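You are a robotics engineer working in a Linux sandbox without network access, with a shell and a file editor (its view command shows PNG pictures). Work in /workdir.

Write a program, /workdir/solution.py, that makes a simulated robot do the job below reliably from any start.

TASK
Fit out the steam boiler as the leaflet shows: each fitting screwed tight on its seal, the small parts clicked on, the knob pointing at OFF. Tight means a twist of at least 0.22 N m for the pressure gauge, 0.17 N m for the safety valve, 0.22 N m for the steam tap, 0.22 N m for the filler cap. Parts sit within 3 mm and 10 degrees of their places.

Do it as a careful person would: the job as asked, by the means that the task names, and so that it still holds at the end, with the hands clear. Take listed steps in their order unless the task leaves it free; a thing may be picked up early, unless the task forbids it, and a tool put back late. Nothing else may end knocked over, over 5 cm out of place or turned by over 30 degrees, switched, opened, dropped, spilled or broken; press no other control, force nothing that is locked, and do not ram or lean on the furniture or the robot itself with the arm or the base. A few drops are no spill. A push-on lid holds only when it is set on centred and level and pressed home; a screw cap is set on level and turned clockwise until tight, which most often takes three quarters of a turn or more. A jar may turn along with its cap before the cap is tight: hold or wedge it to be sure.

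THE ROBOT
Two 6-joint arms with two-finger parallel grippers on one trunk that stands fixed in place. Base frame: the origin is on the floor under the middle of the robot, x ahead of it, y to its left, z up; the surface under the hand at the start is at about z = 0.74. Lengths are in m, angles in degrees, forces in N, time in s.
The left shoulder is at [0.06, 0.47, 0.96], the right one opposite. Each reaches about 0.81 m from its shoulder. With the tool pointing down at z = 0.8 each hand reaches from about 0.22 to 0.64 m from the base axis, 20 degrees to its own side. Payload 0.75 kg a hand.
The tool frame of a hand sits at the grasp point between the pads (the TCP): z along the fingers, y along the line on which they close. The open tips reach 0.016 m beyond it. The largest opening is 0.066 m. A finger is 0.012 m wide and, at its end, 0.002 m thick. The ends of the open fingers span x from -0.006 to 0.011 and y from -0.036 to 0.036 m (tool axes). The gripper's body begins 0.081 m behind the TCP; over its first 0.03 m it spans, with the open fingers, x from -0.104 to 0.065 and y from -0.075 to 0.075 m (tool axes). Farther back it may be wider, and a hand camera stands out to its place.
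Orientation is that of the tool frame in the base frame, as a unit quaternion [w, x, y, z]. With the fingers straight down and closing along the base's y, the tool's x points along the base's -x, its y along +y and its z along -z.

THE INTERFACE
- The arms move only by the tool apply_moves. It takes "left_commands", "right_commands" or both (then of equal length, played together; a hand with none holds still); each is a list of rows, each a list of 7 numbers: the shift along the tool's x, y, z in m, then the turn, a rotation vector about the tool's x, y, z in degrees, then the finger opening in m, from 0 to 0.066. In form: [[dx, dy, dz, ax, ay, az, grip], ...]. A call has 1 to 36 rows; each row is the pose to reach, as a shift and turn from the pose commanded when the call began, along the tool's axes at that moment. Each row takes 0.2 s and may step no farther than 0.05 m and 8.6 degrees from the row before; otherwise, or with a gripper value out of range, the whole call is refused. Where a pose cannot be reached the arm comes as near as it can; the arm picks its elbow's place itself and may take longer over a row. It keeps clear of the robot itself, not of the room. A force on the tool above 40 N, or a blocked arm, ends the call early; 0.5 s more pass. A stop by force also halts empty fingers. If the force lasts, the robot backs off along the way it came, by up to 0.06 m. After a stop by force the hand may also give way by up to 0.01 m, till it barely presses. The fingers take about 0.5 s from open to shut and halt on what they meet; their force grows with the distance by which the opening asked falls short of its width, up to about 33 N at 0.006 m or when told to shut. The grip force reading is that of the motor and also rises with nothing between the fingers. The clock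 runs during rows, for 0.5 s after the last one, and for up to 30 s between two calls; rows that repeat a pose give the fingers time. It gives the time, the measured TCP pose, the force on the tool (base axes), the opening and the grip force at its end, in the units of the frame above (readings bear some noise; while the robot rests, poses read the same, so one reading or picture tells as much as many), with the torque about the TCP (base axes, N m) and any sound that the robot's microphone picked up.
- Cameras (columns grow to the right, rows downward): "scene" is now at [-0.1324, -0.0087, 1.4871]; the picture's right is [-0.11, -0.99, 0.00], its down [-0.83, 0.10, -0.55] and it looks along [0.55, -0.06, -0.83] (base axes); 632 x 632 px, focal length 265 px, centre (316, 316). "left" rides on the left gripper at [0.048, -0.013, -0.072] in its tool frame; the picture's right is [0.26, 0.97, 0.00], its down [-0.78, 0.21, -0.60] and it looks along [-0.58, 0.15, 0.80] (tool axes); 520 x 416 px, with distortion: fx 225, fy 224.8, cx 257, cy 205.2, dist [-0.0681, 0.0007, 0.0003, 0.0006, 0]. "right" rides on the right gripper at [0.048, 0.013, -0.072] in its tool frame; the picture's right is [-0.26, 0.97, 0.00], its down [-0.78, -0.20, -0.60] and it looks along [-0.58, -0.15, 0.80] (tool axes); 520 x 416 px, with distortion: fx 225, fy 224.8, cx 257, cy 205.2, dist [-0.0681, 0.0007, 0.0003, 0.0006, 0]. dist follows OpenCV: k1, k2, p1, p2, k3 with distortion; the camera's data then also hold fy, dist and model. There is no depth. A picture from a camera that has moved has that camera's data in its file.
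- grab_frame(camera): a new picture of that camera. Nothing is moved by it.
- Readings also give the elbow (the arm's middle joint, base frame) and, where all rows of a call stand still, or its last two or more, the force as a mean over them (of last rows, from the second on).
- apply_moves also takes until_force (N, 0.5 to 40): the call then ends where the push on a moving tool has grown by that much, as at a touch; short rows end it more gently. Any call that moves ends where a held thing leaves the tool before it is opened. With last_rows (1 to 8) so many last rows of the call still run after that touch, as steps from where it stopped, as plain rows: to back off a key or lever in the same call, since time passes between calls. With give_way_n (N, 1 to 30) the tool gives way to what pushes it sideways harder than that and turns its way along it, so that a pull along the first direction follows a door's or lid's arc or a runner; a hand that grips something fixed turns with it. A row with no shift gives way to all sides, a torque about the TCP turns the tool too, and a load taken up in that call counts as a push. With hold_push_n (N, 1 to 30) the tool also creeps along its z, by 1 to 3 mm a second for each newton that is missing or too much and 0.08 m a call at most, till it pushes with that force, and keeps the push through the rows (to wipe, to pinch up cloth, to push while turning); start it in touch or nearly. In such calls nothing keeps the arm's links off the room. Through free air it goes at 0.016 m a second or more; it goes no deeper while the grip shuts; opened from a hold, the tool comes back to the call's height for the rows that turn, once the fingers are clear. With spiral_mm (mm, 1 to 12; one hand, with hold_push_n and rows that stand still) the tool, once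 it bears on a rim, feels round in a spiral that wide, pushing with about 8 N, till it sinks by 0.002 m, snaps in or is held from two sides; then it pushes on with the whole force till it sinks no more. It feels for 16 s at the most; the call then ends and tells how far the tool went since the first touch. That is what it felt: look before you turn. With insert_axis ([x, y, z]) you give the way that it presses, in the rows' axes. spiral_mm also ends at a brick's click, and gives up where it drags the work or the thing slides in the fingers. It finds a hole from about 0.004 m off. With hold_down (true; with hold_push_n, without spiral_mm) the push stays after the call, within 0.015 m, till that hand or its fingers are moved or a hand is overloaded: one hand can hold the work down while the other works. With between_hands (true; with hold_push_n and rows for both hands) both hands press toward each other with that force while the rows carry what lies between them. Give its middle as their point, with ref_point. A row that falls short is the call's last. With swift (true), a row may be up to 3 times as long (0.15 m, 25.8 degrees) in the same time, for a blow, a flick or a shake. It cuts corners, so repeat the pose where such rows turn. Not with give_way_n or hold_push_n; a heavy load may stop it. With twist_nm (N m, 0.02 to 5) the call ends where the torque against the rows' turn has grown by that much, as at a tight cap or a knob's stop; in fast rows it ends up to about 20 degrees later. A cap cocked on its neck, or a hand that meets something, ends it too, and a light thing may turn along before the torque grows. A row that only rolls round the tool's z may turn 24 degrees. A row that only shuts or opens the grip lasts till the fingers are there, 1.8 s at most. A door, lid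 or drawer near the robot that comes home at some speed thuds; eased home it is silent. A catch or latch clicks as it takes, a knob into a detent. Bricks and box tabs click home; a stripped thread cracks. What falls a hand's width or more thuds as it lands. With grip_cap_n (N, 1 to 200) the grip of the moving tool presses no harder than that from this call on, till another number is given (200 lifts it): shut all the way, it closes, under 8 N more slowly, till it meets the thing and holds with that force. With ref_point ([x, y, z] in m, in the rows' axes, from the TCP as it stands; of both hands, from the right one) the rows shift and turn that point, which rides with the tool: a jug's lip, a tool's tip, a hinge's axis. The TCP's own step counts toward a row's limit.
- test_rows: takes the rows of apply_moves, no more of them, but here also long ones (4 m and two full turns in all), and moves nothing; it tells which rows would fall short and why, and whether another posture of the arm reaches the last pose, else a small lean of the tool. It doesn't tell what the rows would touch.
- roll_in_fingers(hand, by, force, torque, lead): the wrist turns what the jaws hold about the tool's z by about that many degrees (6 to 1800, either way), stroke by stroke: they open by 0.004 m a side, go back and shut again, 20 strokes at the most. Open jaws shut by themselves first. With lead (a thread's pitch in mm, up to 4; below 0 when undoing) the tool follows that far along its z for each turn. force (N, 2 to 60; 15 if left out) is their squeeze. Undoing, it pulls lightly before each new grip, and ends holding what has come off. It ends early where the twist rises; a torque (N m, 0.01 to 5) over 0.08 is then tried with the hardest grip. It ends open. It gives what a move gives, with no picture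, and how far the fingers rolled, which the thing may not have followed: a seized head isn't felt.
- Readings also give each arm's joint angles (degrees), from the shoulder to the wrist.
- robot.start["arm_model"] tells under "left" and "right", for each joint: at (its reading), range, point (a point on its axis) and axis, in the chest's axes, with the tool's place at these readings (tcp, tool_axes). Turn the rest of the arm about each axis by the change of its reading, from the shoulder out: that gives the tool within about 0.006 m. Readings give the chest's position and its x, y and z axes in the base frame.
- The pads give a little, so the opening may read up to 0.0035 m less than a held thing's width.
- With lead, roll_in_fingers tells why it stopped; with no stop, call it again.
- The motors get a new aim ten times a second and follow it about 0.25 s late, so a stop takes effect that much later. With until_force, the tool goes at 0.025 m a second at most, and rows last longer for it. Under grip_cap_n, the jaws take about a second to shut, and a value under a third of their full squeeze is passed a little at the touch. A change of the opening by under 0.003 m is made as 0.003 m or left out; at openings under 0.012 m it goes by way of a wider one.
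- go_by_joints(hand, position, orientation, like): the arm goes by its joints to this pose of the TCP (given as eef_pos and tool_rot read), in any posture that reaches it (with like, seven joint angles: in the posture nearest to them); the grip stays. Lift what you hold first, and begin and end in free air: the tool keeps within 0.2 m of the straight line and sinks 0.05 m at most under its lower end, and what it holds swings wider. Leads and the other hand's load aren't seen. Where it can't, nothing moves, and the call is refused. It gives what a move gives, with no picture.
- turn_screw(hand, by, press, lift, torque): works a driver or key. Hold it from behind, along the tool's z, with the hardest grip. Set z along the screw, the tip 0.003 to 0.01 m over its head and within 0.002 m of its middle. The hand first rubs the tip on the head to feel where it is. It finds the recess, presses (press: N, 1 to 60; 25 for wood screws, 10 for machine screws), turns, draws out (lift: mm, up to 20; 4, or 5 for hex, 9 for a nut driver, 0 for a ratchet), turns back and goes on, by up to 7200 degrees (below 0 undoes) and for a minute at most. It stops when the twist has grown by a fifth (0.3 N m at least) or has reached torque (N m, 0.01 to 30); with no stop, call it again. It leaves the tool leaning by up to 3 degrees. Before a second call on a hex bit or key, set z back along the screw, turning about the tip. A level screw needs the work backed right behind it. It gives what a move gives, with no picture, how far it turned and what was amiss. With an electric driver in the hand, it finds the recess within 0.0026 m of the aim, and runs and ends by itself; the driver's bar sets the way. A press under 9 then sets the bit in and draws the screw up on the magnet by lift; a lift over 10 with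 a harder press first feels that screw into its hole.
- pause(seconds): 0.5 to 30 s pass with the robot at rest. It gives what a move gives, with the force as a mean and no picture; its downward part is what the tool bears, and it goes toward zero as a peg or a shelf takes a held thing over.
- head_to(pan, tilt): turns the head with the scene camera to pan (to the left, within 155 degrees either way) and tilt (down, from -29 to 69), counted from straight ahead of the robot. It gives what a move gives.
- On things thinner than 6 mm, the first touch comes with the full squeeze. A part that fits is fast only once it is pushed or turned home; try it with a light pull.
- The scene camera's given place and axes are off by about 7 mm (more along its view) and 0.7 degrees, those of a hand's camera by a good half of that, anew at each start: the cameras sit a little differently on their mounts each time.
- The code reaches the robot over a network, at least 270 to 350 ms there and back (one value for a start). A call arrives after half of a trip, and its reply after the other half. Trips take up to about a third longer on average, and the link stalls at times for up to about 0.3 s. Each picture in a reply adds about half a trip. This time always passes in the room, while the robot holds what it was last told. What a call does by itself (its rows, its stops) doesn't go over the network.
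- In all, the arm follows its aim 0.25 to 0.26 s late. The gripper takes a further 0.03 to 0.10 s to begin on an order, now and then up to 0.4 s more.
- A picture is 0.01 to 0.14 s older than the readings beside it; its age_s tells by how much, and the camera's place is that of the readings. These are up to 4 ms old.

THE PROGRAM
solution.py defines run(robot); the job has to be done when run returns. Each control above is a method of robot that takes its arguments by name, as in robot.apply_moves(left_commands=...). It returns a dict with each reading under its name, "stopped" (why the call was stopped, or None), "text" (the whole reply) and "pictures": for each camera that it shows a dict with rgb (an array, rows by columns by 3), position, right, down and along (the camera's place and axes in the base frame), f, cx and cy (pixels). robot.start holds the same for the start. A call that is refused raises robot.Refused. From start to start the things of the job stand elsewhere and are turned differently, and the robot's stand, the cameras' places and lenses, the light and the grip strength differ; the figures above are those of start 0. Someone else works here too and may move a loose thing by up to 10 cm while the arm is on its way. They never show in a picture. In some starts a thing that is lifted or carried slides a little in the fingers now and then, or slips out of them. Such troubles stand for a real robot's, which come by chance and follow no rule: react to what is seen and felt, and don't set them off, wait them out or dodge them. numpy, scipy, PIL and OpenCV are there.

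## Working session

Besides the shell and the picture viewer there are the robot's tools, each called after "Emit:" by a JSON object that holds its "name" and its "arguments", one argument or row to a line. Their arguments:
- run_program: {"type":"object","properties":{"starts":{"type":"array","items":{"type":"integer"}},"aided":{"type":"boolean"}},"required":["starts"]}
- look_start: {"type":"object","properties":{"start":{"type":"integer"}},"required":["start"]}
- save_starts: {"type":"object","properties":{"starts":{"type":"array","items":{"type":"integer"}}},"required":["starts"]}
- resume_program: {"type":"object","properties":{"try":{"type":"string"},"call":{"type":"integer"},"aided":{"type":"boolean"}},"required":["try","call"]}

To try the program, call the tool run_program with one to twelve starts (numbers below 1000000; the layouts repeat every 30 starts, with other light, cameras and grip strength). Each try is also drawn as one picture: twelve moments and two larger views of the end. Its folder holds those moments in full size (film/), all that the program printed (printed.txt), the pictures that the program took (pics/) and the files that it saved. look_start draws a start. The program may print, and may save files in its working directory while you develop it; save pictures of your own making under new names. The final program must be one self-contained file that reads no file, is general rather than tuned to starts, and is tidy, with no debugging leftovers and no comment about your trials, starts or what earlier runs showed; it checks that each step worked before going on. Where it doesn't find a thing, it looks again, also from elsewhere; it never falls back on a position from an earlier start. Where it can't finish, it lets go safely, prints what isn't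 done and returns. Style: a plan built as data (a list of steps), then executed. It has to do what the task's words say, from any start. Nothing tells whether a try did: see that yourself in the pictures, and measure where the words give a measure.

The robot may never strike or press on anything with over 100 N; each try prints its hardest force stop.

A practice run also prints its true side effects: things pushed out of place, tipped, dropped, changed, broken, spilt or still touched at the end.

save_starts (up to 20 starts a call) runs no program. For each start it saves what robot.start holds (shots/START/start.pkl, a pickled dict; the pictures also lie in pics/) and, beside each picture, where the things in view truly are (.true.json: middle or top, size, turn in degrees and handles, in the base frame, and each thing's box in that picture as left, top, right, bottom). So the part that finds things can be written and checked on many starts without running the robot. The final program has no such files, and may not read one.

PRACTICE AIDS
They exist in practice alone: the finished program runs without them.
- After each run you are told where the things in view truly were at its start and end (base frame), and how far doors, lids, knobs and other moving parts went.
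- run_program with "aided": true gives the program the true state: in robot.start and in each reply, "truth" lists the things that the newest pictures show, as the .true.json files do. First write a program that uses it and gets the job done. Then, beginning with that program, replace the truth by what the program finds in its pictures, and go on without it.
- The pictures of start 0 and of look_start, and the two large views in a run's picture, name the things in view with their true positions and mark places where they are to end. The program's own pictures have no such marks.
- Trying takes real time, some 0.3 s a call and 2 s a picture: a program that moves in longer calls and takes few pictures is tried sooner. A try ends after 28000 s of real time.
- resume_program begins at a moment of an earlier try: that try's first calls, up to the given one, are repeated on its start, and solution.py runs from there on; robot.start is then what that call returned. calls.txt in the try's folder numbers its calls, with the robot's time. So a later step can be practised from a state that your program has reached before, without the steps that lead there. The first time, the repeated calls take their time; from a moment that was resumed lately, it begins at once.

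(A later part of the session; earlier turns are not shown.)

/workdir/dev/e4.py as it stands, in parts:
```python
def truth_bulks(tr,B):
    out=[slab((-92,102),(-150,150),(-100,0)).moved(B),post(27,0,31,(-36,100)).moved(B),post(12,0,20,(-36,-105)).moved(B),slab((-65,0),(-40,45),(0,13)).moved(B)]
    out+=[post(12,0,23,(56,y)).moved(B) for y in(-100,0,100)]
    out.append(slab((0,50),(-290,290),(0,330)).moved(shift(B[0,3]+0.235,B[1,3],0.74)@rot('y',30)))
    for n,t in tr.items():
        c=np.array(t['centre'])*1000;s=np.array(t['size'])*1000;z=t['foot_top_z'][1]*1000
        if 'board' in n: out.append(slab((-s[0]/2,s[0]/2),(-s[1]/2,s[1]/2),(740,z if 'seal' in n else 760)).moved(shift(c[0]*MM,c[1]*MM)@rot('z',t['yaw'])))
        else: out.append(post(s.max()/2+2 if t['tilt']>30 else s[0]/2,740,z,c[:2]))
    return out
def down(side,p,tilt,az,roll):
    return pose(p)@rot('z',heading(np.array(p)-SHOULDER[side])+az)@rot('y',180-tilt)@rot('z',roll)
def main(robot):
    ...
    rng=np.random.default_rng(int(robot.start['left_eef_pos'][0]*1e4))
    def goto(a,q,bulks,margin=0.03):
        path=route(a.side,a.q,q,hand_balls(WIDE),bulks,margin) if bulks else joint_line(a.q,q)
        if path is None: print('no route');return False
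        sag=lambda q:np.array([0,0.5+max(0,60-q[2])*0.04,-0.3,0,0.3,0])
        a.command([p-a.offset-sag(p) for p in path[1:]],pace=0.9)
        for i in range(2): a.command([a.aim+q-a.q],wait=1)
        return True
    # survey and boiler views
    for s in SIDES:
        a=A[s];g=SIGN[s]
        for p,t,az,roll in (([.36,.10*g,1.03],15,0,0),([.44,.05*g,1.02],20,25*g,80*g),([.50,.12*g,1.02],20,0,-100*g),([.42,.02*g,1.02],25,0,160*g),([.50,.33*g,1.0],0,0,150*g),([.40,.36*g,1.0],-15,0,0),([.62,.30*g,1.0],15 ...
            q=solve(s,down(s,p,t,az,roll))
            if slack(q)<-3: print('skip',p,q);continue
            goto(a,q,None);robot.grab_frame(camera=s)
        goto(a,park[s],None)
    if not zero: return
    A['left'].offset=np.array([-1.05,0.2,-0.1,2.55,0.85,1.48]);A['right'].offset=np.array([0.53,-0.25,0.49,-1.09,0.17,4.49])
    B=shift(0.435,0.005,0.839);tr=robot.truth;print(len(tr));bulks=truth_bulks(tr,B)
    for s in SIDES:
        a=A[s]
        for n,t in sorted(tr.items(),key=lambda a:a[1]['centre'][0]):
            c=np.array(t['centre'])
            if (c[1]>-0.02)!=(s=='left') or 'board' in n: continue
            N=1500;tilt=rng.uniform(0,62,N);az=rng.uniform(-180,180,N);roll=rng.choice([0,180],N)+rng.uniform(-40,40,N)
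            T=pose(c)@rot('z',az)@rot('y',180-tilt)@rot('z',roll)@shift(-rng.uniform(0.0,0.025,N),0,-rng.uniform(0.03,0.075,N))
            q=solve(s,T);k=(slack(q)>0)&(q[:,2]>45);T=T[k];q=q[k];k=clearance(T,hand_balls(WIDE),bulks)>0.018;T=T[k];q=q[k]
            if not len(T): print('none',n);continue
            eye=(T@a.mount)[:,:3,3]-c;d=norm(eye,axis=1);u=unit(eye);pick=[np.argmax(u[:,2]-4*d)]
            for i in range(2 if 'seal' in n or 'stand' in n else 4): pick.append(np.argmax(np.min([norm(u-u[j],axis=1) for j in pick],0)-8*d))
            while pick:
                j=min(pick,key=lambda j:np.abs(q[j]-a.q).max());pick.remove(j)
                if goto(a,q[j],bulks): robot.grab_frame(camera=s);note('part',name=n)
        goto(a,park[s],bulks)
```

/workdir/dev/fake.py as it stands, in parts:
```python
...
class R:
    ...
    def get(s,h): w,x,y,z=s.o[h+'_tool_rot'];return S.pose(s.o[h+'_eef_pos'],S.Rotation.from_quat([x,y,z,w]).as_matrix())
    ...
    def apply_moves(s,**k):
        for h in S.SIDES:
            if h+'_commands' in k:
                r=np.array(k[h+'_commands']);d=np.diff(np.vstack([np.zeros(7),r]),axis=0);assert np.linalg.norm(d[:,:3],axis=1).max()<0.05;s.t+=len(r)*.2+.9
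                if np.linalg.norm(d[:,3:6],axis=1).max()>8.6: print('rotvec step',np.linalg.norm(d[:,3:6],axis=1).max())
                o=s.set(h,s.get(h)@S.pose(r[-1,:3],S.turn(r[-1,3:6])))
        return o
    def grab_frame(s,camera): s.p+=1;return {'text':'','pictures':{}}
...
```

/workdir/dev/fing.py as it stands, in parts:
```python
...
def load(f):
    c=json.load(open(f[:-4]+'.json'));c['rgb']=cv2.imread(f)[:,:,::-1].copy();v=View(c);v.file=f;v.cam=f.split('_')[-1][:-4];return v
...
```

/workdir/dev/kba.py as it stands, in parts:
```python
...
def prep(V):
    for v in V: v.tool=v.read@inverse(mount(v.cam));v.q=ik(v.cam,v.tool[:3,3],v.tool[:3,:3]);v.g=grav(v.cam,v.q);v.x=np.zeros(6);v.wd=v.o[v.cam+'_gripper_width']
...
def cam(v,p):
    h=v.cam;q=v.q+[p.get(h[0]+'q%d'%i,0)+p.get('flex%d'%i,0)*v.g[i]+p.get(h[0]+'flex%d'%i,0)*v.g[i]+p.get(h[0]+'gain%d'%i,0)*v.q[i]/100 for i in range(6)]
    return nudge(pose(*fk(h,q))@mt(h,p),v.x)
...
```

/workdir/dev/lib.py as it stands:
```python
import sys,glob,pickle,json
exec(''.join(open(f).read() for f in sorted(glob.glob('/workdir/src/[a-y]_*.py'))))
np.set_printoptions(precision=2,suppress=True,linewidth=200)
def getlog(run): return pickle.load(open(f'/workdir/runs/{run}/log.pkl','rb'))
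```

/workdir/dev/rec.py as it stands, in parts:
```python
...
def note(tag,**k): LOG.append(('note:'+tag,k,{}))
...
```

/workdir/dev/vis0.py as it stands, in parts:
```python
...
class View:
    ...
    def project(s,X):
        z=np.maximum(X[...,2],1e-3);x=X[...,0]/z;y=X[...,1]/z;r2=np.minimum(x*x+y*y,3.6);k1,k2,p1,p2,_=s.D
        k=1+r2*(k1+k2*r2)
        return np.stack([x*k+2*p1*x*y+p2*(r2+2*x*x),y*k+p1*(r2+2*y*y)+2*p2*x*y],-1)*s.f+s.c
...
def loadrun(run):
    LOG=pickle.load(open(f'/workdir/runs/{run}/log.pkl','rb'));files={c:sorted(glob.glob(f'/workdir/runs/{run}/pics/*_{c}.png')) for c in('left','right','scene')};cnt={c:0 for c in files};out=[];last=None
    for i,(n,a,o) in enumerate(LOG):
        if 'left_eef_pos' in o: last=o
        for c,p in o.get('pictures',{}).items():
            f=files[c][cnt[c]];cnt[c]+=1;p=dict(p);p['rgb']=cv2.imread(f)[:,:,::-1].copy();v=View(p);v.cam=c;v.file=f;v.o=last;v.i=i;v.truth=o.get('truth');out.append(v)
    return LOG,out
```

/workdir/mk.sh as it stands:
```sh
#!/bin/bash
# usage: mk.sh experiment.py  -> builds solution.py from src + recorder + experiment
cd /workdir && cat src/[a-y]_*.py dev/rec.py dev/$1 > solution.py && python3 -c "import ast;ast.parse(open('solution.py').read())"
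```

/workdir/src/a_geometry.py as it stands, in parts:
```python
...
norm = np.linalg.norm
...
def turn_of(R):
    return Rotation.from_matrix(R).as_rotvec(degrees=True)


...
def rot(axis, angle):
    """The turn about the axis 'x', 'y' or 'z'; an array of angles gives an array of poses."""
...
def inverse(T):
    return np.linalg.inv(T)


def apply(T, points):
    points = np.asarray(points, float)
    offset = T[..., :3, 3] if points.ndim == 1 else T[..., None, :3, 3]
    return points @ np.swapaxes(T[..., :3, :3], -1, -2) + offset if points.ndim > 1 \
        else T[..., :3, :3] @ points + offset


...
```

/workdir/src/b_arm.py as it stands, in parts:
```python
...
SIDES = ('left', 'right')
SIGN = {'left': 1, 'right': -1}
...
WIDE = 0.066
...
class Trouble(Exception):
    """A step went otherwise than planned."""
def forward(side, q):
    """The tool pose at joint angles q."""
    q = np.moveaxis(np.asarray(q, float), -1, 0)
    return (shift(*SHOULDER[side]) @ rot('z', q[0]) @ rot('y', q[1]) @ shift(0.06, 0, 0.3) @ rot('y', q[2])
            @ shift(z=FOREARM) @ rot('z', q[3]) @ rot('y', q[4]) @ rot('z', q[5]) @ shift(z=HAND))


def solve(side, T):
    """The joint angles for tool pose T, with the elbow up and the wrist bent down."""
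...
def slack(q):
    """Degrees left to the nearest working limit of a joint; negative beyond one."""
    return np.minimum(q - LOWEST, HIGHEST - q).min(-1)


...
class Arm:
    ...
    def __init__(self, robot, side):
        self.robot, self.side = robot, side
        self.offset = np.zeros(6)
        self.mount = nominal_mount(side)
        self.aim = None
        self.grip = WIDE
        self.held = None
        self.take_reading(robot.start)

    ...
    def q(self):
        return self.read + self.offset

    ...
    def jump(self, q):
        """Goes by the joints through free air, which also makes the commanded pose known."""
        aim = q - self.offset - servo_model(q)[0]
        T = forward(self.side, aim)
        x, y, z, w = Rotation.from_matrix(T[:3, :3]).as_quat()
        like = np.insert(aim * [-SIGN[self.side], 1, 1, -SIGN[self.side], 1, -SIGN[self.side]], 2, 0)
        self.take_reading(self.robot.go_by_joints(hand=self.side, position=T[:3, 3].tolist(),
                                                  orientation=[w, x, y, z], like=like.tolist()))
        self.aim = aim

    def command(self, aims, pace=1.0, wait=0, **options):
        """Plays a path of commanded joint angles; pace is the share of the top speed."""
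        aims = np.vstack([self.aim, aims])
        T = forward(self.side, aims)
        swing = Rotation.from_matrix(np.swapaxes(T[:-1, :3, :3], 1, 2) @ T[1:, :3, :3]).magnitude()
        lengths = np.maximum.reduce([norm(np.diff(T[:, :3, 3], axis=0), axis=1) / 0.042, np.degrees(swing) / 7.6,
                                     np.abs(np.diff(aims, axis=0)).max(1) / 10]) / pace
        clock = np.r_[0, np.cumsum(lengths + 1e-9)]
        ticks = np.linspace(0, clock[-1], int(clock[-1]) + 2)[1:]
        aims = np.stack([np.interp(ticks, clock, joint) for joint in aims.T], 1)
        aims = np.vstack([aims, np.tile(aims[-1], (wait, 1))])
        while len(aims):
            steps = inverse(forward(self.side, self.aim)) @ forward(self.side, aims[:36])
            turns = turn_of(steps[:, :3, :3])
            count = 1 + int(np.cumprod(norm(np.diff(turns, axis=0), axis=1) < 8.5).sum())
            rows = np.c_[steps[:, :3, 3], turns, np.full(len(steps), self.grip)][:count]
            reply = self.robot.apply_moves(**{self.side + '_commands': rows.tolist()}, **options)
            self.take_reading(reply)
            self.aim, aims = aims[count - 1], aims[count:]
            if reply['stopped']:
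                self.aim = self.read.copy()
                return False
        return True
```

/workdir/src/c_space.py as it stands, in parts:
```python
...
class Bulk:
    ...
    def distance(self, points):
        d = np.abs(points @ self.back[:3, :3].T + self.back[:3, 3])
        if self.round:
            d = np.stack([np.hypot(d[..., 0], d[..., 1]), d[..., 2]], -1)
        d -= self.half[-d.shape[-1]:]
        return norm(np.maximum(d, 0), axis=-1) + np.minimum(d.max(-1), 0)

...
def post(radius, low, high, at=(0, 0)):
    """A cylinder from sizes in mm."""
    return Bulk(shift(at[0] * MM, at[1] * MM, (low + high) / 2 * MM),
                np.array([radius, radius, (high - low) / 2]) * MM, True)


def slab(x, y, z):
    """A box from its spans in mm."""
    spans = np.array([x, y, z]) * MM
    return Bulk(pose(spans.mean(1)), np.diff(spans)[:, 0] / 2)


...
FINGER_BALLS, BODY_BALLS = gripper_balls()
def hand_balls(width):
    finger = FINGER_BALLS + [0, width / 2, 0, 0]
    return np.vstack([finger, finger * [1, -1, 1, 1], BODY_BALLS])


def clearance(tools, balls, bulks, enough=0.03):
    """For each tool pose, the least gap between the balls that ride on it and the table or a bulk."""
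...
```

View /workdir/dev/m.png

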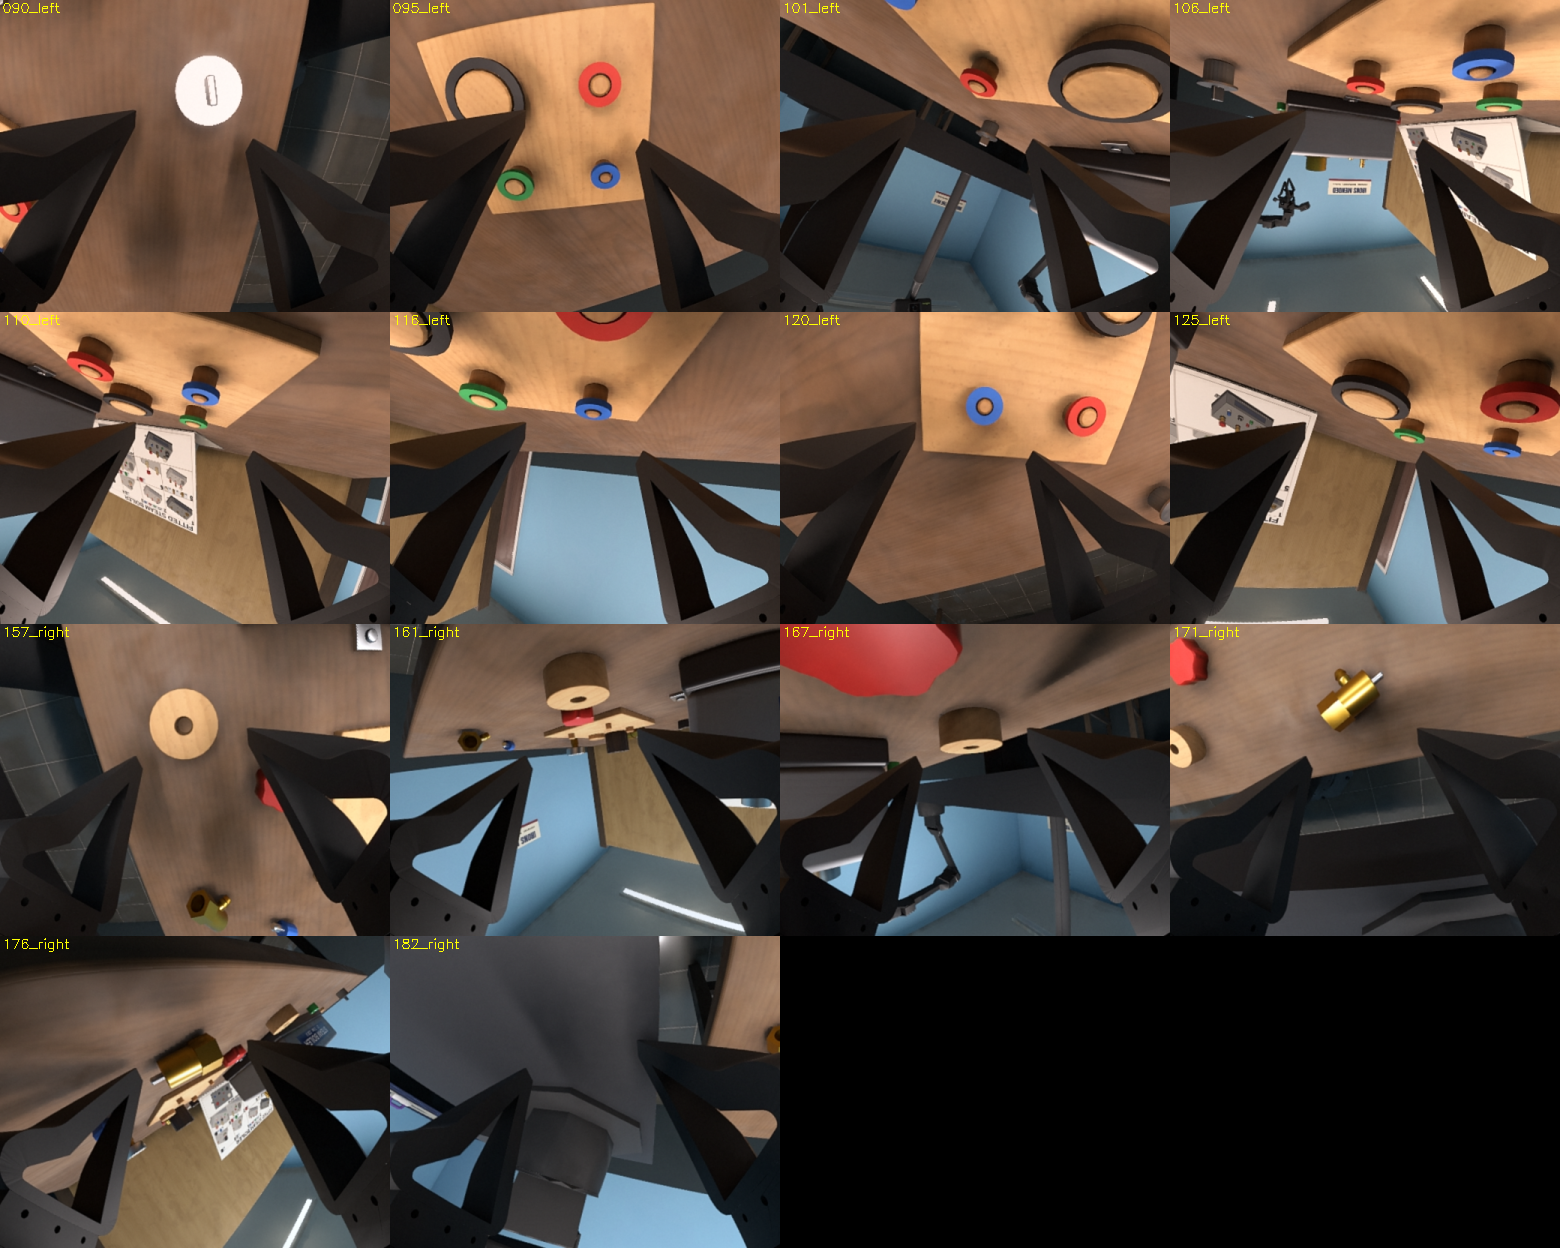

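```bash
cd /workdir/dev && python3 - <<'E'
from lib import *
for s in range(4):
    L=getlog('009_start%d'%s);T={}
    for n,a,o in L:
        t=o.get('truth') or []
        if isinstance(t,dict): t=t['things']
        for x in t: T[x['name']]=x
    print(s,T.get('leaflet'),len(T))
print(list(T))
E
cd .. && python3 - <<'E'
s=open('src/b_arm.py').read()
s=s.replace("""            reply = self.robot.apply_moves(**{self.side + '_commands': rows.tolist()}, **options)
""","""            lead = self.aim - self.read
            reply = self.robot.apply_moves(**{self.side + '_commands': rows.tolist()}, **options)
""").replace("""            if reply['stopped']:
                self.aim = self.read.copy()
                return False
""","""            if reply['stopped'] or 'out of reach' in reply['text']:
                self.aim, self.in_step = self.read + (0 if reply['stopped'] else np.clip(lead, -1, 1)), False
                return False
""").replace("""        self.aim = aim

""","""        self.aim, self.in_step = aim, True

""").replace("self.aim = None\n","self.aim, self.in_step = None, False\n")
open('src/b_arm.py','w').write(s)
s=open('dev/e4.py').read()
s=s.replace("        if 'board' in n: out","        if 'leaflet' in n: continue\n        if 'board' in n: out").replace("or 'board' in n: continue","or 'board' in n or 'leaflet' in n or 'stand' in n or ('seal' in n and 'black' not in n and 'green' not in n): continue")
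s=s.replace("    return out\n","    out+=[slab((-300,190),(-900,900),(700,850))]+[post(105,740,1020,(60,470*g)) for g in(-1,1)]\n    return out\n",1)
s=s.replace("""        a.command([p-a.offset-sag(p) for p in path[1:]],pace=0.9)
        for i in range(2): a.command([a.aim+q-a.q],wait=1)
""","""        if not a.command([p-a.offset-sag(p) for p in path[1:]],pace=0.9): raise Trouble('short')
        for i in range(2):
            if not a.command([a.aim+np.clip(q-a.q,-2,2)],wait=1): raise Trouble('short')
""")
a=s.index("    # survey");b=s.index("    if not zero")
s=s[:a]+"""    if not zero:
        a=A['right'];n=0
        a.command([solve('right',down('right',[0.42,-0.35,0.95],0,0,0))])
        while n<260:
            T=down('right',[rng.uniform(.2,.36),rng.uniform(-.6,0),rng.uniform(.76,.86)],rng.uniform(0,62),rng.uniform(-180,180),rng.uniform(-180,180));q=solve('right',T)
            if slack(q)<0: continue
            c=clearance(T,hand_balls(WIDE),[slab((-300,150),(-900,900),(700,830))]+[post(80,740,1020,(60,-470))],0.08)[0]+0
            P=apply(T,BODY_BALLS[:,:3])
            if P[:,0].min()>0.22 or c<-0.02 or (P[:,2]-BODY_BALLS[:,3]).min()<0.745: continue
            Ts=inverse(forward('right',a.aim))@forward('right',np.linspace(a.aim,q,7)[1:]);r=turn_of(Ts[:,:3,:3])
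            if norm(r,axis=1).max()>160: continue
            try: o=robot.test_rows(right_commands=np.c_[Ts[:,:3,3],r,[WIDE]*6].tolist());note('test',q=q,text=o['text']);n+=1
            except robot.Refused as e: print(e);n+=1
        return
    for s in SIDES:
        a=A[s];g=SIGN[s]
        for p,t,az,roll in (([.50,.12*g,1.02],20,0,-100*g),([.62,.30*g,1.0],15,0,-150*g)):
            goto(a,solve(s,down(s,p,t,az,roll)),None);robot.grab_frame(camera=s)
        goto(a,park[s],None)
"""+s[b:]
open('dev/e4.py','w').write(s)
E
./mk.sh e4.py; cd /tmp && python3 /workdir/dev/fake.py 0
```

```text
0 {'name': 'leaflet', 'centre': [0.787, 0.07, 0.873], 'size': [0.42, 0.193, 0.265], 'yaw': -85.0, 'tilt': 0, 'foot_top_z': [0.74, 1.005]} 18
1 {'name': 'leaflet', 'centre': [0.8, 0.084, 0.873], 'size': [0.42, 0.193, 0.265], 'yaw': -85.0, 'tilt': 0, 'foot_top_z': [0.74, 1.005]} 18
2 {'name': 'leaflet', 'centre': [0.828, 0.015, 0.873], 'size': [0.42, 0.193, 0.265], 'yaw': -93.0, 'tilt': 0, 'foot_top_z': [0.74, 1.005]} 18
3 None 17
['blue seal', 'red seal', 'green seal', 'black seal', 'strainer', 'pressure gauge', 'safety valve', 'steam tap', 'filler cap', 'red handwheel', 'red lamp lens', 'green lamp lens', 'heat knob', 'blue outlet stopper', 'stopper stand', 'fitting board', 'seal board']
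15
no route
no route
sim 375.30000000000064 calls 175 pics 54 cpu 2.0933241844177246
```

Emit:
{"name": "run_program", "arguments": {
  "starts": [0,1],
  "aided": true
}}

```text
start 0: the program ran to its end; ended at 378 s after 205 calls; force stops 0; side effects: none; picture: runs/010_start0/film.png
truly, at the start (base frame, m): blue seal middle [0.454, 0.379, 0.764], turned -118.0 degrees; red seal middle [0.421, 0.317, 0.764], turned -118.0 degrees; green seal middle [0.52, 0.344, 0.764], turned -118.0 degrees; black seal middle [0.487, 0.282, 0.764], turned -118.0 degrees; strainer middle [0.291, 0.23, 0.759], turned 105.0 degrees; pressure gauge middle [0.568, -0.437, 0.762], turned 49.0 degrees; safety valve middle [0.642, -0.297, 0.753], turned 118.0 degrees; steam tap middle [0.306, -0.402, 0.751], turned 27.0 degrees; filler cap middle [0.57, -0.311, 0.773], turned 96.0 degrees; red handwheel middle [0.374, -0.261, 0.748], turned -95.0 degrees; green lamp lens middle [0.317, -0.006, 0.748], turned -40.0 degrees; heat knob middle [0.69, -0.181, 0.75], turned -176.0 degrees; blue outlet stopper middle [0.388, -0.465, 0.75], turned -123.0 degrees; stopper stand middle [0.305, -0.205, 0.75], turned -90.0 degrees; seal board middle [0.473, 0.329, 0.754], turned -118.0 degrees
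truly, at the end (base frame, m): blue seal middle [0.454, 0.379, 0.764], turned -118.0 degrees; red seal middle [0.421, 0.317, 0.764], turned -118.0 degrees; green seal middle [0.52, 0.344, 0.764], turned -118.0 degrees; black seal middle [0.487, 0.282, 0.764], turned -118.0 degrees; strainer middle [0.297, 0.159, 0.759], turned 102.0 degrees; pressure gauge middle [0.568, -0.437, 0.762], turned 49.0 degrees; safety valve middle [0.642, -0.297, 0.753], turned 118.0 degrees; steam tap middle [0.306, -0.402, 0.751], turned 27.0 degrees; filler cap middle [0.57, -0.311, 0.773], turned 96.0 degrees; red handwheel middle [0.374, -0.261, 0.748], turned -95.0 degrees; green lamp lens middle [0.317, -0.006, 0.748], turned -40.0 degrees; heat knob middle [0.69, -0.181, 0.75], turned -176.0 degrees; blue outlet stopper middle [0.388, -0.465, 0.75], turned -123.0 degrees; seal board middle [0.473, 0.329, 0.754], turned -118.0 degrees; stopper stand middle [0.305, -0.205, 0.75], turned -90.0 degrees; fitting board middle [0.5, -0.305, 0.75], turned -90.0 degrees
18
no route
no route
no route
no route
no route
no route
no route
no route
no route
none red lamp lens

start 1: the program ran to its end; ended at 102 s after 264 calls; force stops 0; side effects: none; picture: runs/010_start1/film.png
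truly, at the start (base frame, m): blue seal middle [0.507, 0.446, 0.764], turned -89.0 degrees; red seal middle [0.509, 0.376, 0.764], turned -89.0 degrees; green seal middle [0.582, 0.448, 0.764], turned -89.0 degrees; black seal middle [0.584, 0.378, 0.764], turned -89.0 degrees; strainer middle [0.413, 0.493, 0.759], turned 38.0 degrees; pressure gauge middle [0.33, -0.059, 0.762], turned 100.0 degrees; safety valve middle [0.553, -0.322, 0.762], turned -156.0 degrees; filler cap middle [0.459, -0.173, 0.763], turned 165.0 degrees; red handwheel middle [0.369, 0.024, 0.748], turned -173.0 degrees; red lamp lens middle [0.399, 0.274, 0.748], turned -76.0 degrees; green lamp lens middle [0.341, 0.134, 0.748], turned -123.0 degrees; heat knob middle [0.592, -0.402, 0.75], turned -164.0 degrees; blue outlet stopper middle [0.361, -0.346, 0.75], turned -136.0 degrees; stopper stand middle [0.355, -0.155, 0.75], turned -90.0 degrees
truly, at the end (base frame, m): blue seal middle [0.507, 0.446, 0.764], turned -89.0 degrees; red seal middle [0.509, 0.376, 0.764], turned -89.0 degrees; green seal middle [0.582, 0.448, 0.764], turned -89.0 degrees; black seal middle [0.584, 0.378, 0.764], turned -89.0 degrees; strainer middle [0.413, 0.493, 0.759], turned 38.0 degrees; pressure gauge middle [0.33, -0.059, 0.762], turned 100.0 degrees; safety valve middle [0.553, -0.322, 0.762], turned -156.0 degrees; filler cap middle [0.459, -0.173, 0.763], turned 165.0 degrees; red handwheel middle [0.369, 0.024, 0.748], turned -173.0 degrees; red lamp lens middle [0.399, 0.274, 0.748], turned -76.0 degrees; green lamp lens middle [0.341, 0.134, 0.748], turned -123.0 degrees; heat knob middle [0.592, -0.402, 0.75], turned -164.0 degrees; blue outlet stopper middle [0.361, -0.346, 0.75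], turned -136.0 degrees; stopper stand middle [0.355, -0.155, 0.75], turned -90.0 degrees; fitting board middle [0.631, -0.261, 0.75], turned -91.0 degrees; seal board middle [0.548, 0.412, 0.754], turned -89.0 degrees
```

```bash
cd /workdir/dev && cat > t6.py <<'E'
from lib import *
L=getlog('010_start0');files={c:sorted(glob.glob(f'/workdir/runs/010_start0/pics/*_{c}.png')) for c in('left','right','scene')};cnt={c:0 for c in files};out=[]
for i,(n,a,o) in enumerate(L):
    for c,p in o.get('pictures',{}).items(): f=files[c][cnt[c]];cnt[c]+=1;last=(f,o)
    if n=='note:part':
        t=last[1]['truth'];t=t['things'] if isinstance(t,dict) else t;b=[x.get('box') for x in t if x['name']==a['name']]
        if not b or not b[0]: print('nobox',a['name']);continue
        b=b[0];c=np.array([b[0]+b[2],b[1]+b[3]])//2;r=int(max(b[2]-b[0],b[3]-b[1])*0.62)+4;im=cv2.copyMakeBorder(cv2.imread(last[0]),200,200,200,200,0)[c[1]-r+200:c[1]+r+200,c[0]-r+200:c[0]+r+200][::-1,::-1]
        im=cv2.resize((255*(im/255.)**0.75).astype(np.uint8),(250,250),interpolation=cv2.INTER_CUBIC);cv2.putText(im,a['name'][:12]+last[0][-14:-9],(2,12),0,0.45,(0,255,255),1)
        if 'seal' not in a['name']: out.append(im)
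while len(out)%7: out.append(out[0]*0)
cv2.imwrite('m.png',np.vstack([np.hstack(out[i:i+7]) for i in range(0,len(out),7)]))
L=getlog('010_start1');D=[(a['q'],a['text']) for n,a,o in L if n=='note:test'];print(len(D),D[0][1][:300]);bad=np.array(['body' in t for q,t in D]);print(bad.sum(),set(t[:60] for q,t in D if 'body' not in t))
T=forward('right',np.array([q for q,t in D]));B=np.vstack([hand_balls(WIDE)]);P=apply(T,B[:,:3]);res=[]
for x in range(130,240,10):
  for z in range(780,900,10):
    for r in range(60,130,10):
      for zz in (940,980,1020):
        c=np.min([(b.distance(P)-B[:,3]).min(1) for b in (slab((-300,x),(-900,900),(700,z)),post(r,740,zz,(60,-470)))],0)
        res.append((np.sum(bad&(c>0))*5+np.sum(~bad&(c<0)),np.sum(bad&(c>0)),x,z,r,zz))
print(sorted(res)[:6])
E
python3 t6.py
```

```text
nobox strainer
nobox black seal
nobox black seal
nobox black seal
nobox green seal
nobox green seal
nobox green seal
nobox steam tap
nobox steam tap
nobox steam tap
nobox steam tap
nobox steam tap
nobox red handwheel
nobox red handwheel
nobox red handwheel
nobox red handwheel
nobox red handwheel
nobox blue outlet stopper
nobox blue outlet stopper
nobox blue outlet stopper
nobox blue outlet stopper
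nobox blue outlet stopper
nobox pressure gauge
nobox pressure gauge
nobox pressure gauge
nobox pressure gauge
nobox pressure gauge
nobox filler cap
nobox filler cap
nobox filler cap
nobox filler cap
nobox filler cap
nobox safety valve
nobox safety valve
nobox safety valve
nobox safety valve
nobox safety valve
nobox heat knob
nobox heat knob
nobox heat knob
nobox heat knob
nobox heat knobTraceback (most recent call last):
  File "/workdir/dev/t6.py", line 12, in <module>
    cv2.imwrite('m.png',np.vstack([np.hstack(out[i:i+7]) for i in range(0,len(out),7)]))
                        ~~~~~~~~~^^^^^^^^^^^^^^^^^^^^^^^^^^^^^^^^^^^^^^^^^^^^^^^^^^^^^^
    return _nx.concatenate(arrs, 0, dtype=dtype, casting=casting)
           ~~~~~~~~~~~~~~~^^^^^^^^^^^^^^^^^^^^^^^^^^^^^^^^^^^^^^^
ValueError: need at least one array to concatenate
```

View /workdir/dev/m.png

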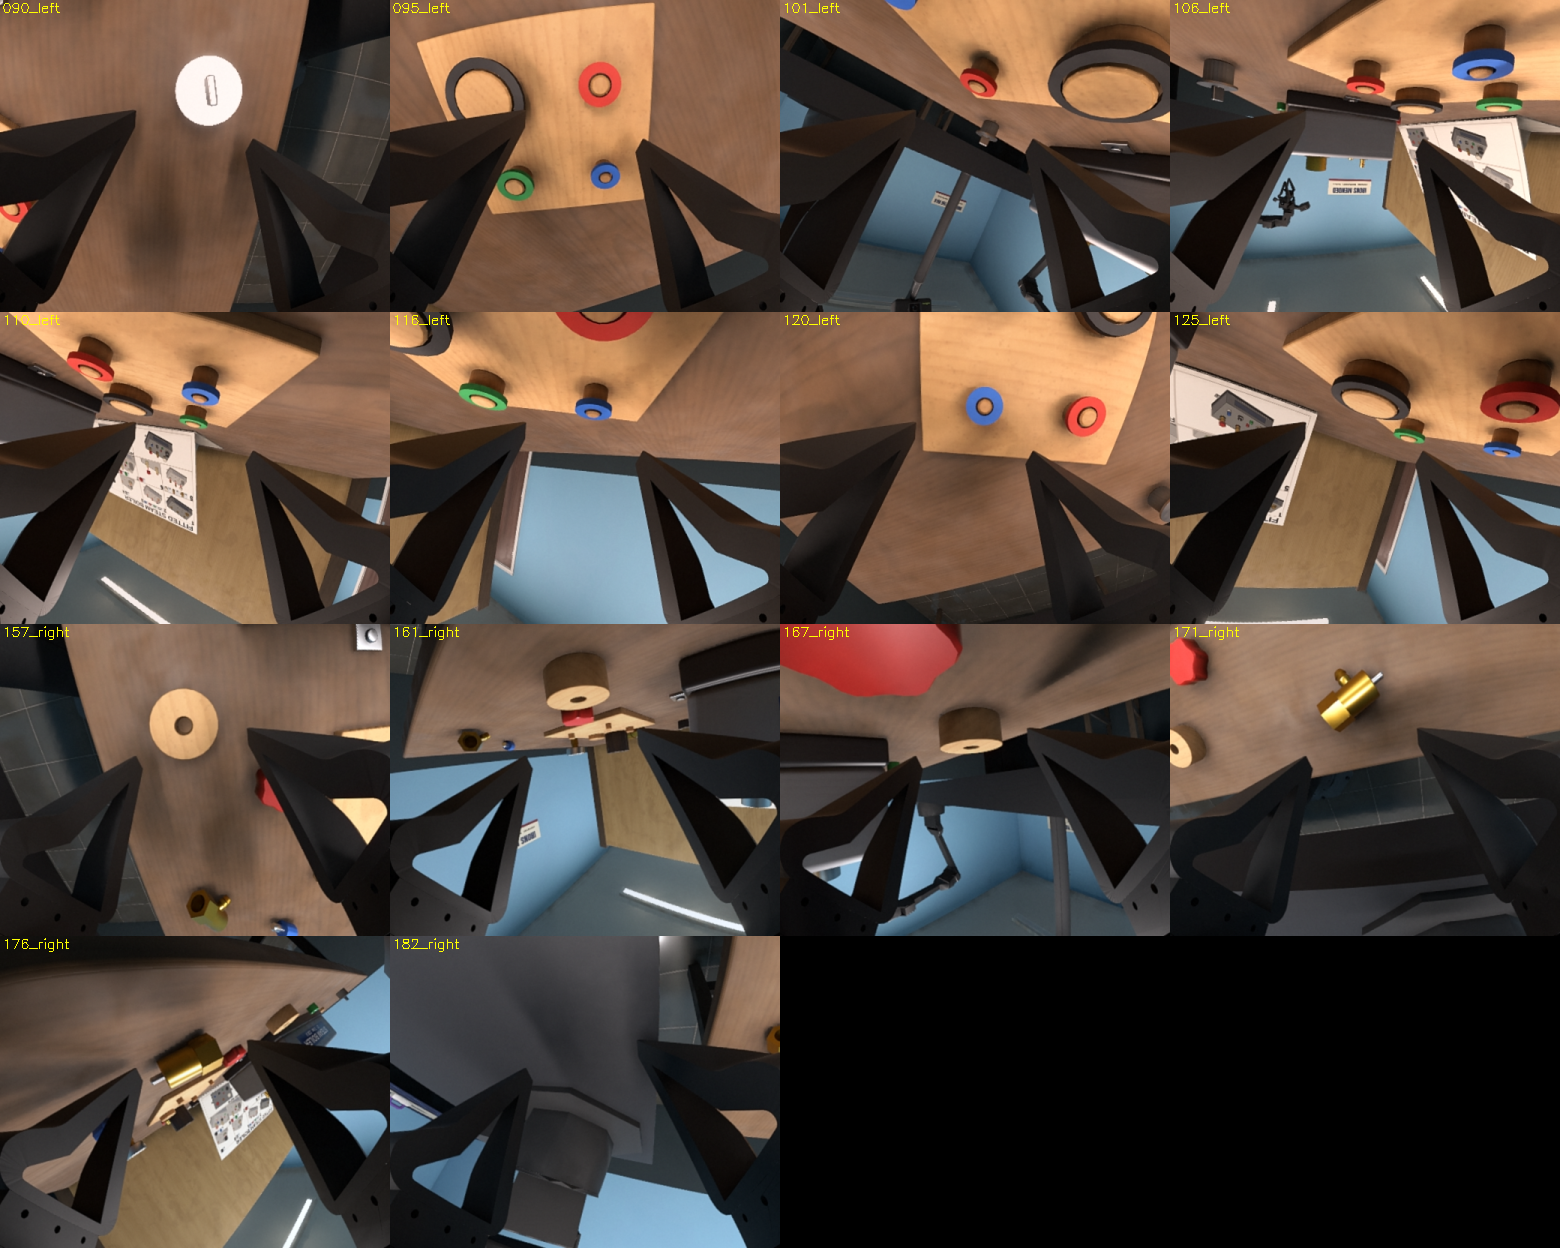

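```bash
cd /workdir/dev && cat > t7.py <<'E'
from kba import *
p=pickle.load(open('p8.pkl','rb'));ims=[]
LOG,V=loadrun('010_start0');V=[v for v in V if v.i>0 and v.cam!='scene'];prep(V)
for v in V:
    if LOG[v.i+1][0]!='note:part': continue
    n=LOG[v.i+1][1]['name'];t=v.truth['things'] if isinstance(v.truth,dict) else v.truth;t=[x for x in t if x['name']==n]
    if not t or 'seal' in n: continue
    X=apply(inverse(cam(v,p)),np.array(t[0]['centre']));c=v.project(X).astype(int);r=int(225*max(t[0]['size'])*0.7/X[2])+4
    im=cv2.copyMakeBorder(cv2.imread(v.file),200,200,200,200,0)[c[1]-r+200:c[1]+r+200,c[0]-r+200:c[0]+r+200][::-1,::-1]
    im=cv2.resize((255*(im/255.)**0.75).astype(np.uint8),(250,250),interpolation=cv2.INTER_CUBIC);cv2.putText(im,n[:12]+v.file[-14:-9],(2,12),0,0.45,(0,255,255),1);ims.append(im)
while len(ims)%6: ims.append(ims[0]*0)
cv2.imwrite('m.png',np.vstack([np.hstack(ims[i:i+6]) for i in range(0,len(ims),6)]))
E
python3 t7.py; python3 - <<'E'
s=open('t6.py').read();exec('from lib import *\n'+s[s.index("L=getlog('010_start1')"):])
E
```

```text
260 every row is in reach
63 {'right hand would fall short: row 5, 6 (row 5: joint 4 at its', 'right hand would fall short: row 4, 5, 6 (row 4: joint 6 at ', 'right hand would fall short: row 5, 6 (row 5: joint 6 at its', 'every row is in reach'}
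[(np.int64(31), np.int64(1), 180, 840, 70, 940), (np.int64(31), np.int64(1), 180, 840, 70, 980), (np.int64(31), np.int64(1), 180, 840, 70, 1020), (np.int64(32), np.int64(1), 180, 840, 80, 940), (np.int64(32), np.int64(1), 180, 840, 80, 980), (np.int64(32), np.int64(1), 180, 840, 80, 1020)]
```

View /workdir/dev/m.png

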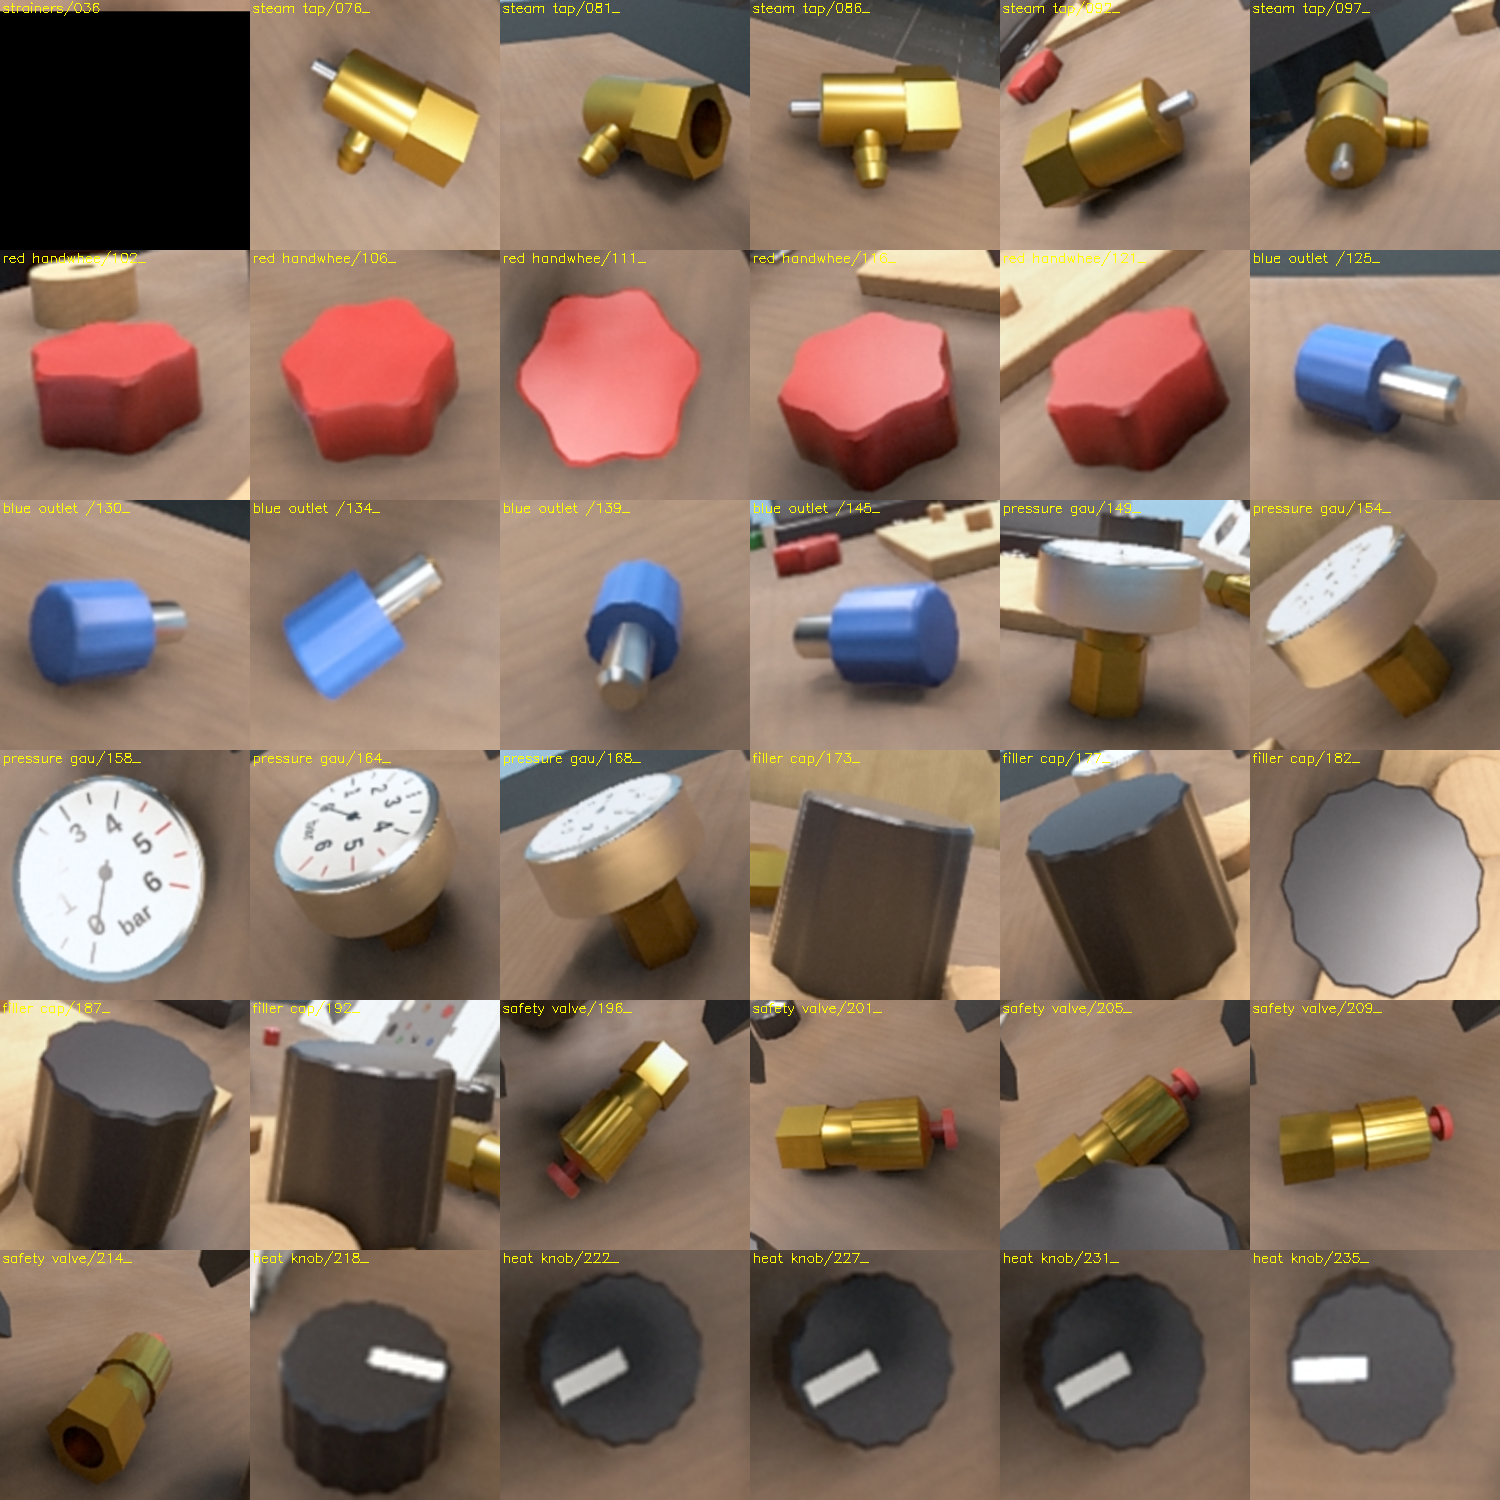

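```bash
cd /workdir/dev && cat > t8.py <<'E'
from lib import *
def loads(q):
    s=np.radians(q[1]);e=s+np.radians(q[2]);T=rot('z',-q[0])@forward('right',q)
    el=0.06*np.cos(s)+0.3*np.sin(s);fo=0.3*np.sin(e);ha=0.2*T[0,2]
    return el,fo,ha
D=[]
for run in('009_start1','009_start2','009_start3','010_start0'):
    for n,a,o in getlog(run):
        if n=='note:servo' and a['ok']: a['run']=run;D.append(a)
rows=[]
for a in D:
    P=np.vstack([a['aim0'],a['aims']]);
    if len(P)<4: continue
    d=np.diff(P,axis=0);last=np.zeros(6)
    for j in range(6):
        k=len(d)-1;sg=np.sign(d[k,j])
        while k>=0 and d[k,j]*sg>=0: last[j]+=d[k,j];k-=1
    rows.append((a['read']-a['aim'],last,loads(a['read']),a['read'],d[-1],a['run']))
E=np.array([r[0] for r in rows]);Ls=np.array([r[1] for r in rows]);G=np.array([r[2] for r in rows]);Q=np.array([r[3] for r in rows]);V=np.array([r[4] for r in rows]);print(len(E))
for j in range(6):
    k=np.abs(Ls[:,j])>4;s=np.sign(Ls[k,j]);one=np.ones(k.sum())
    F={1:[one,*G[k].T],2:[one,G[k,1],G[k,2]]}.get(j,[one]);A=np.stack(F+[-s*f for f in F]+[V[k,j]],1)
    x=np.linalg.lstsq(A,E[k,j],rcond=None)[0];r=E[k,j]-A@x;print(j,k.sum(),x,'rms',r.std().round(2))
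import matplotlib;matplotlib.use('Agg');import matplotlib.pyplot as plt
f,ax=plt.subplots(2,3,figsize=(15,9))
for j,a in enumerate(ax.ravel()):
    g=[Q[:,0],G@[1,.55,.2],G@[0,1,.4],Q[:,4],G[:,2],Q[:,4]][j];k=np.abs(Ls[:,j])>3;a.scatter(g[k],E[k,j],c=np.sign(Ls[k,j]),cmap='bwr',s=12);a.grid()
plt.tight_layout();plt.savefig('m.png',dpi=80)
E
python3 t8.py
```

```text
98
0 71 [ 0.03  0.1  -0.13] rms 0.14
1 81 [ 0.03  3.83  2.31  1.71  0.5   1.46  1.36  0.51 -0.06] rms 0.22
2 79 [-0.35  2.43  0.19  0.05  1.68 -1.92  0.01] rms 0.38
3 43 [-0.02  0.28  0.05] rms 0.35
4 87 [ 0.05  0.24 -0.06] rms 0.26
5 84 [ 0.04  0.22 -0.02] rms 0.29Traceback (most recent call last):
  File "/workdir/dev/t8.py", line 24, in <module>
    import matplotlib;matplotlib.use('Agg');import matplotlib.pyplot as plt
    ^^^^^^^^^^^^^^^^^
ModuleNotFoundError: No module named 'matplotlib'
```

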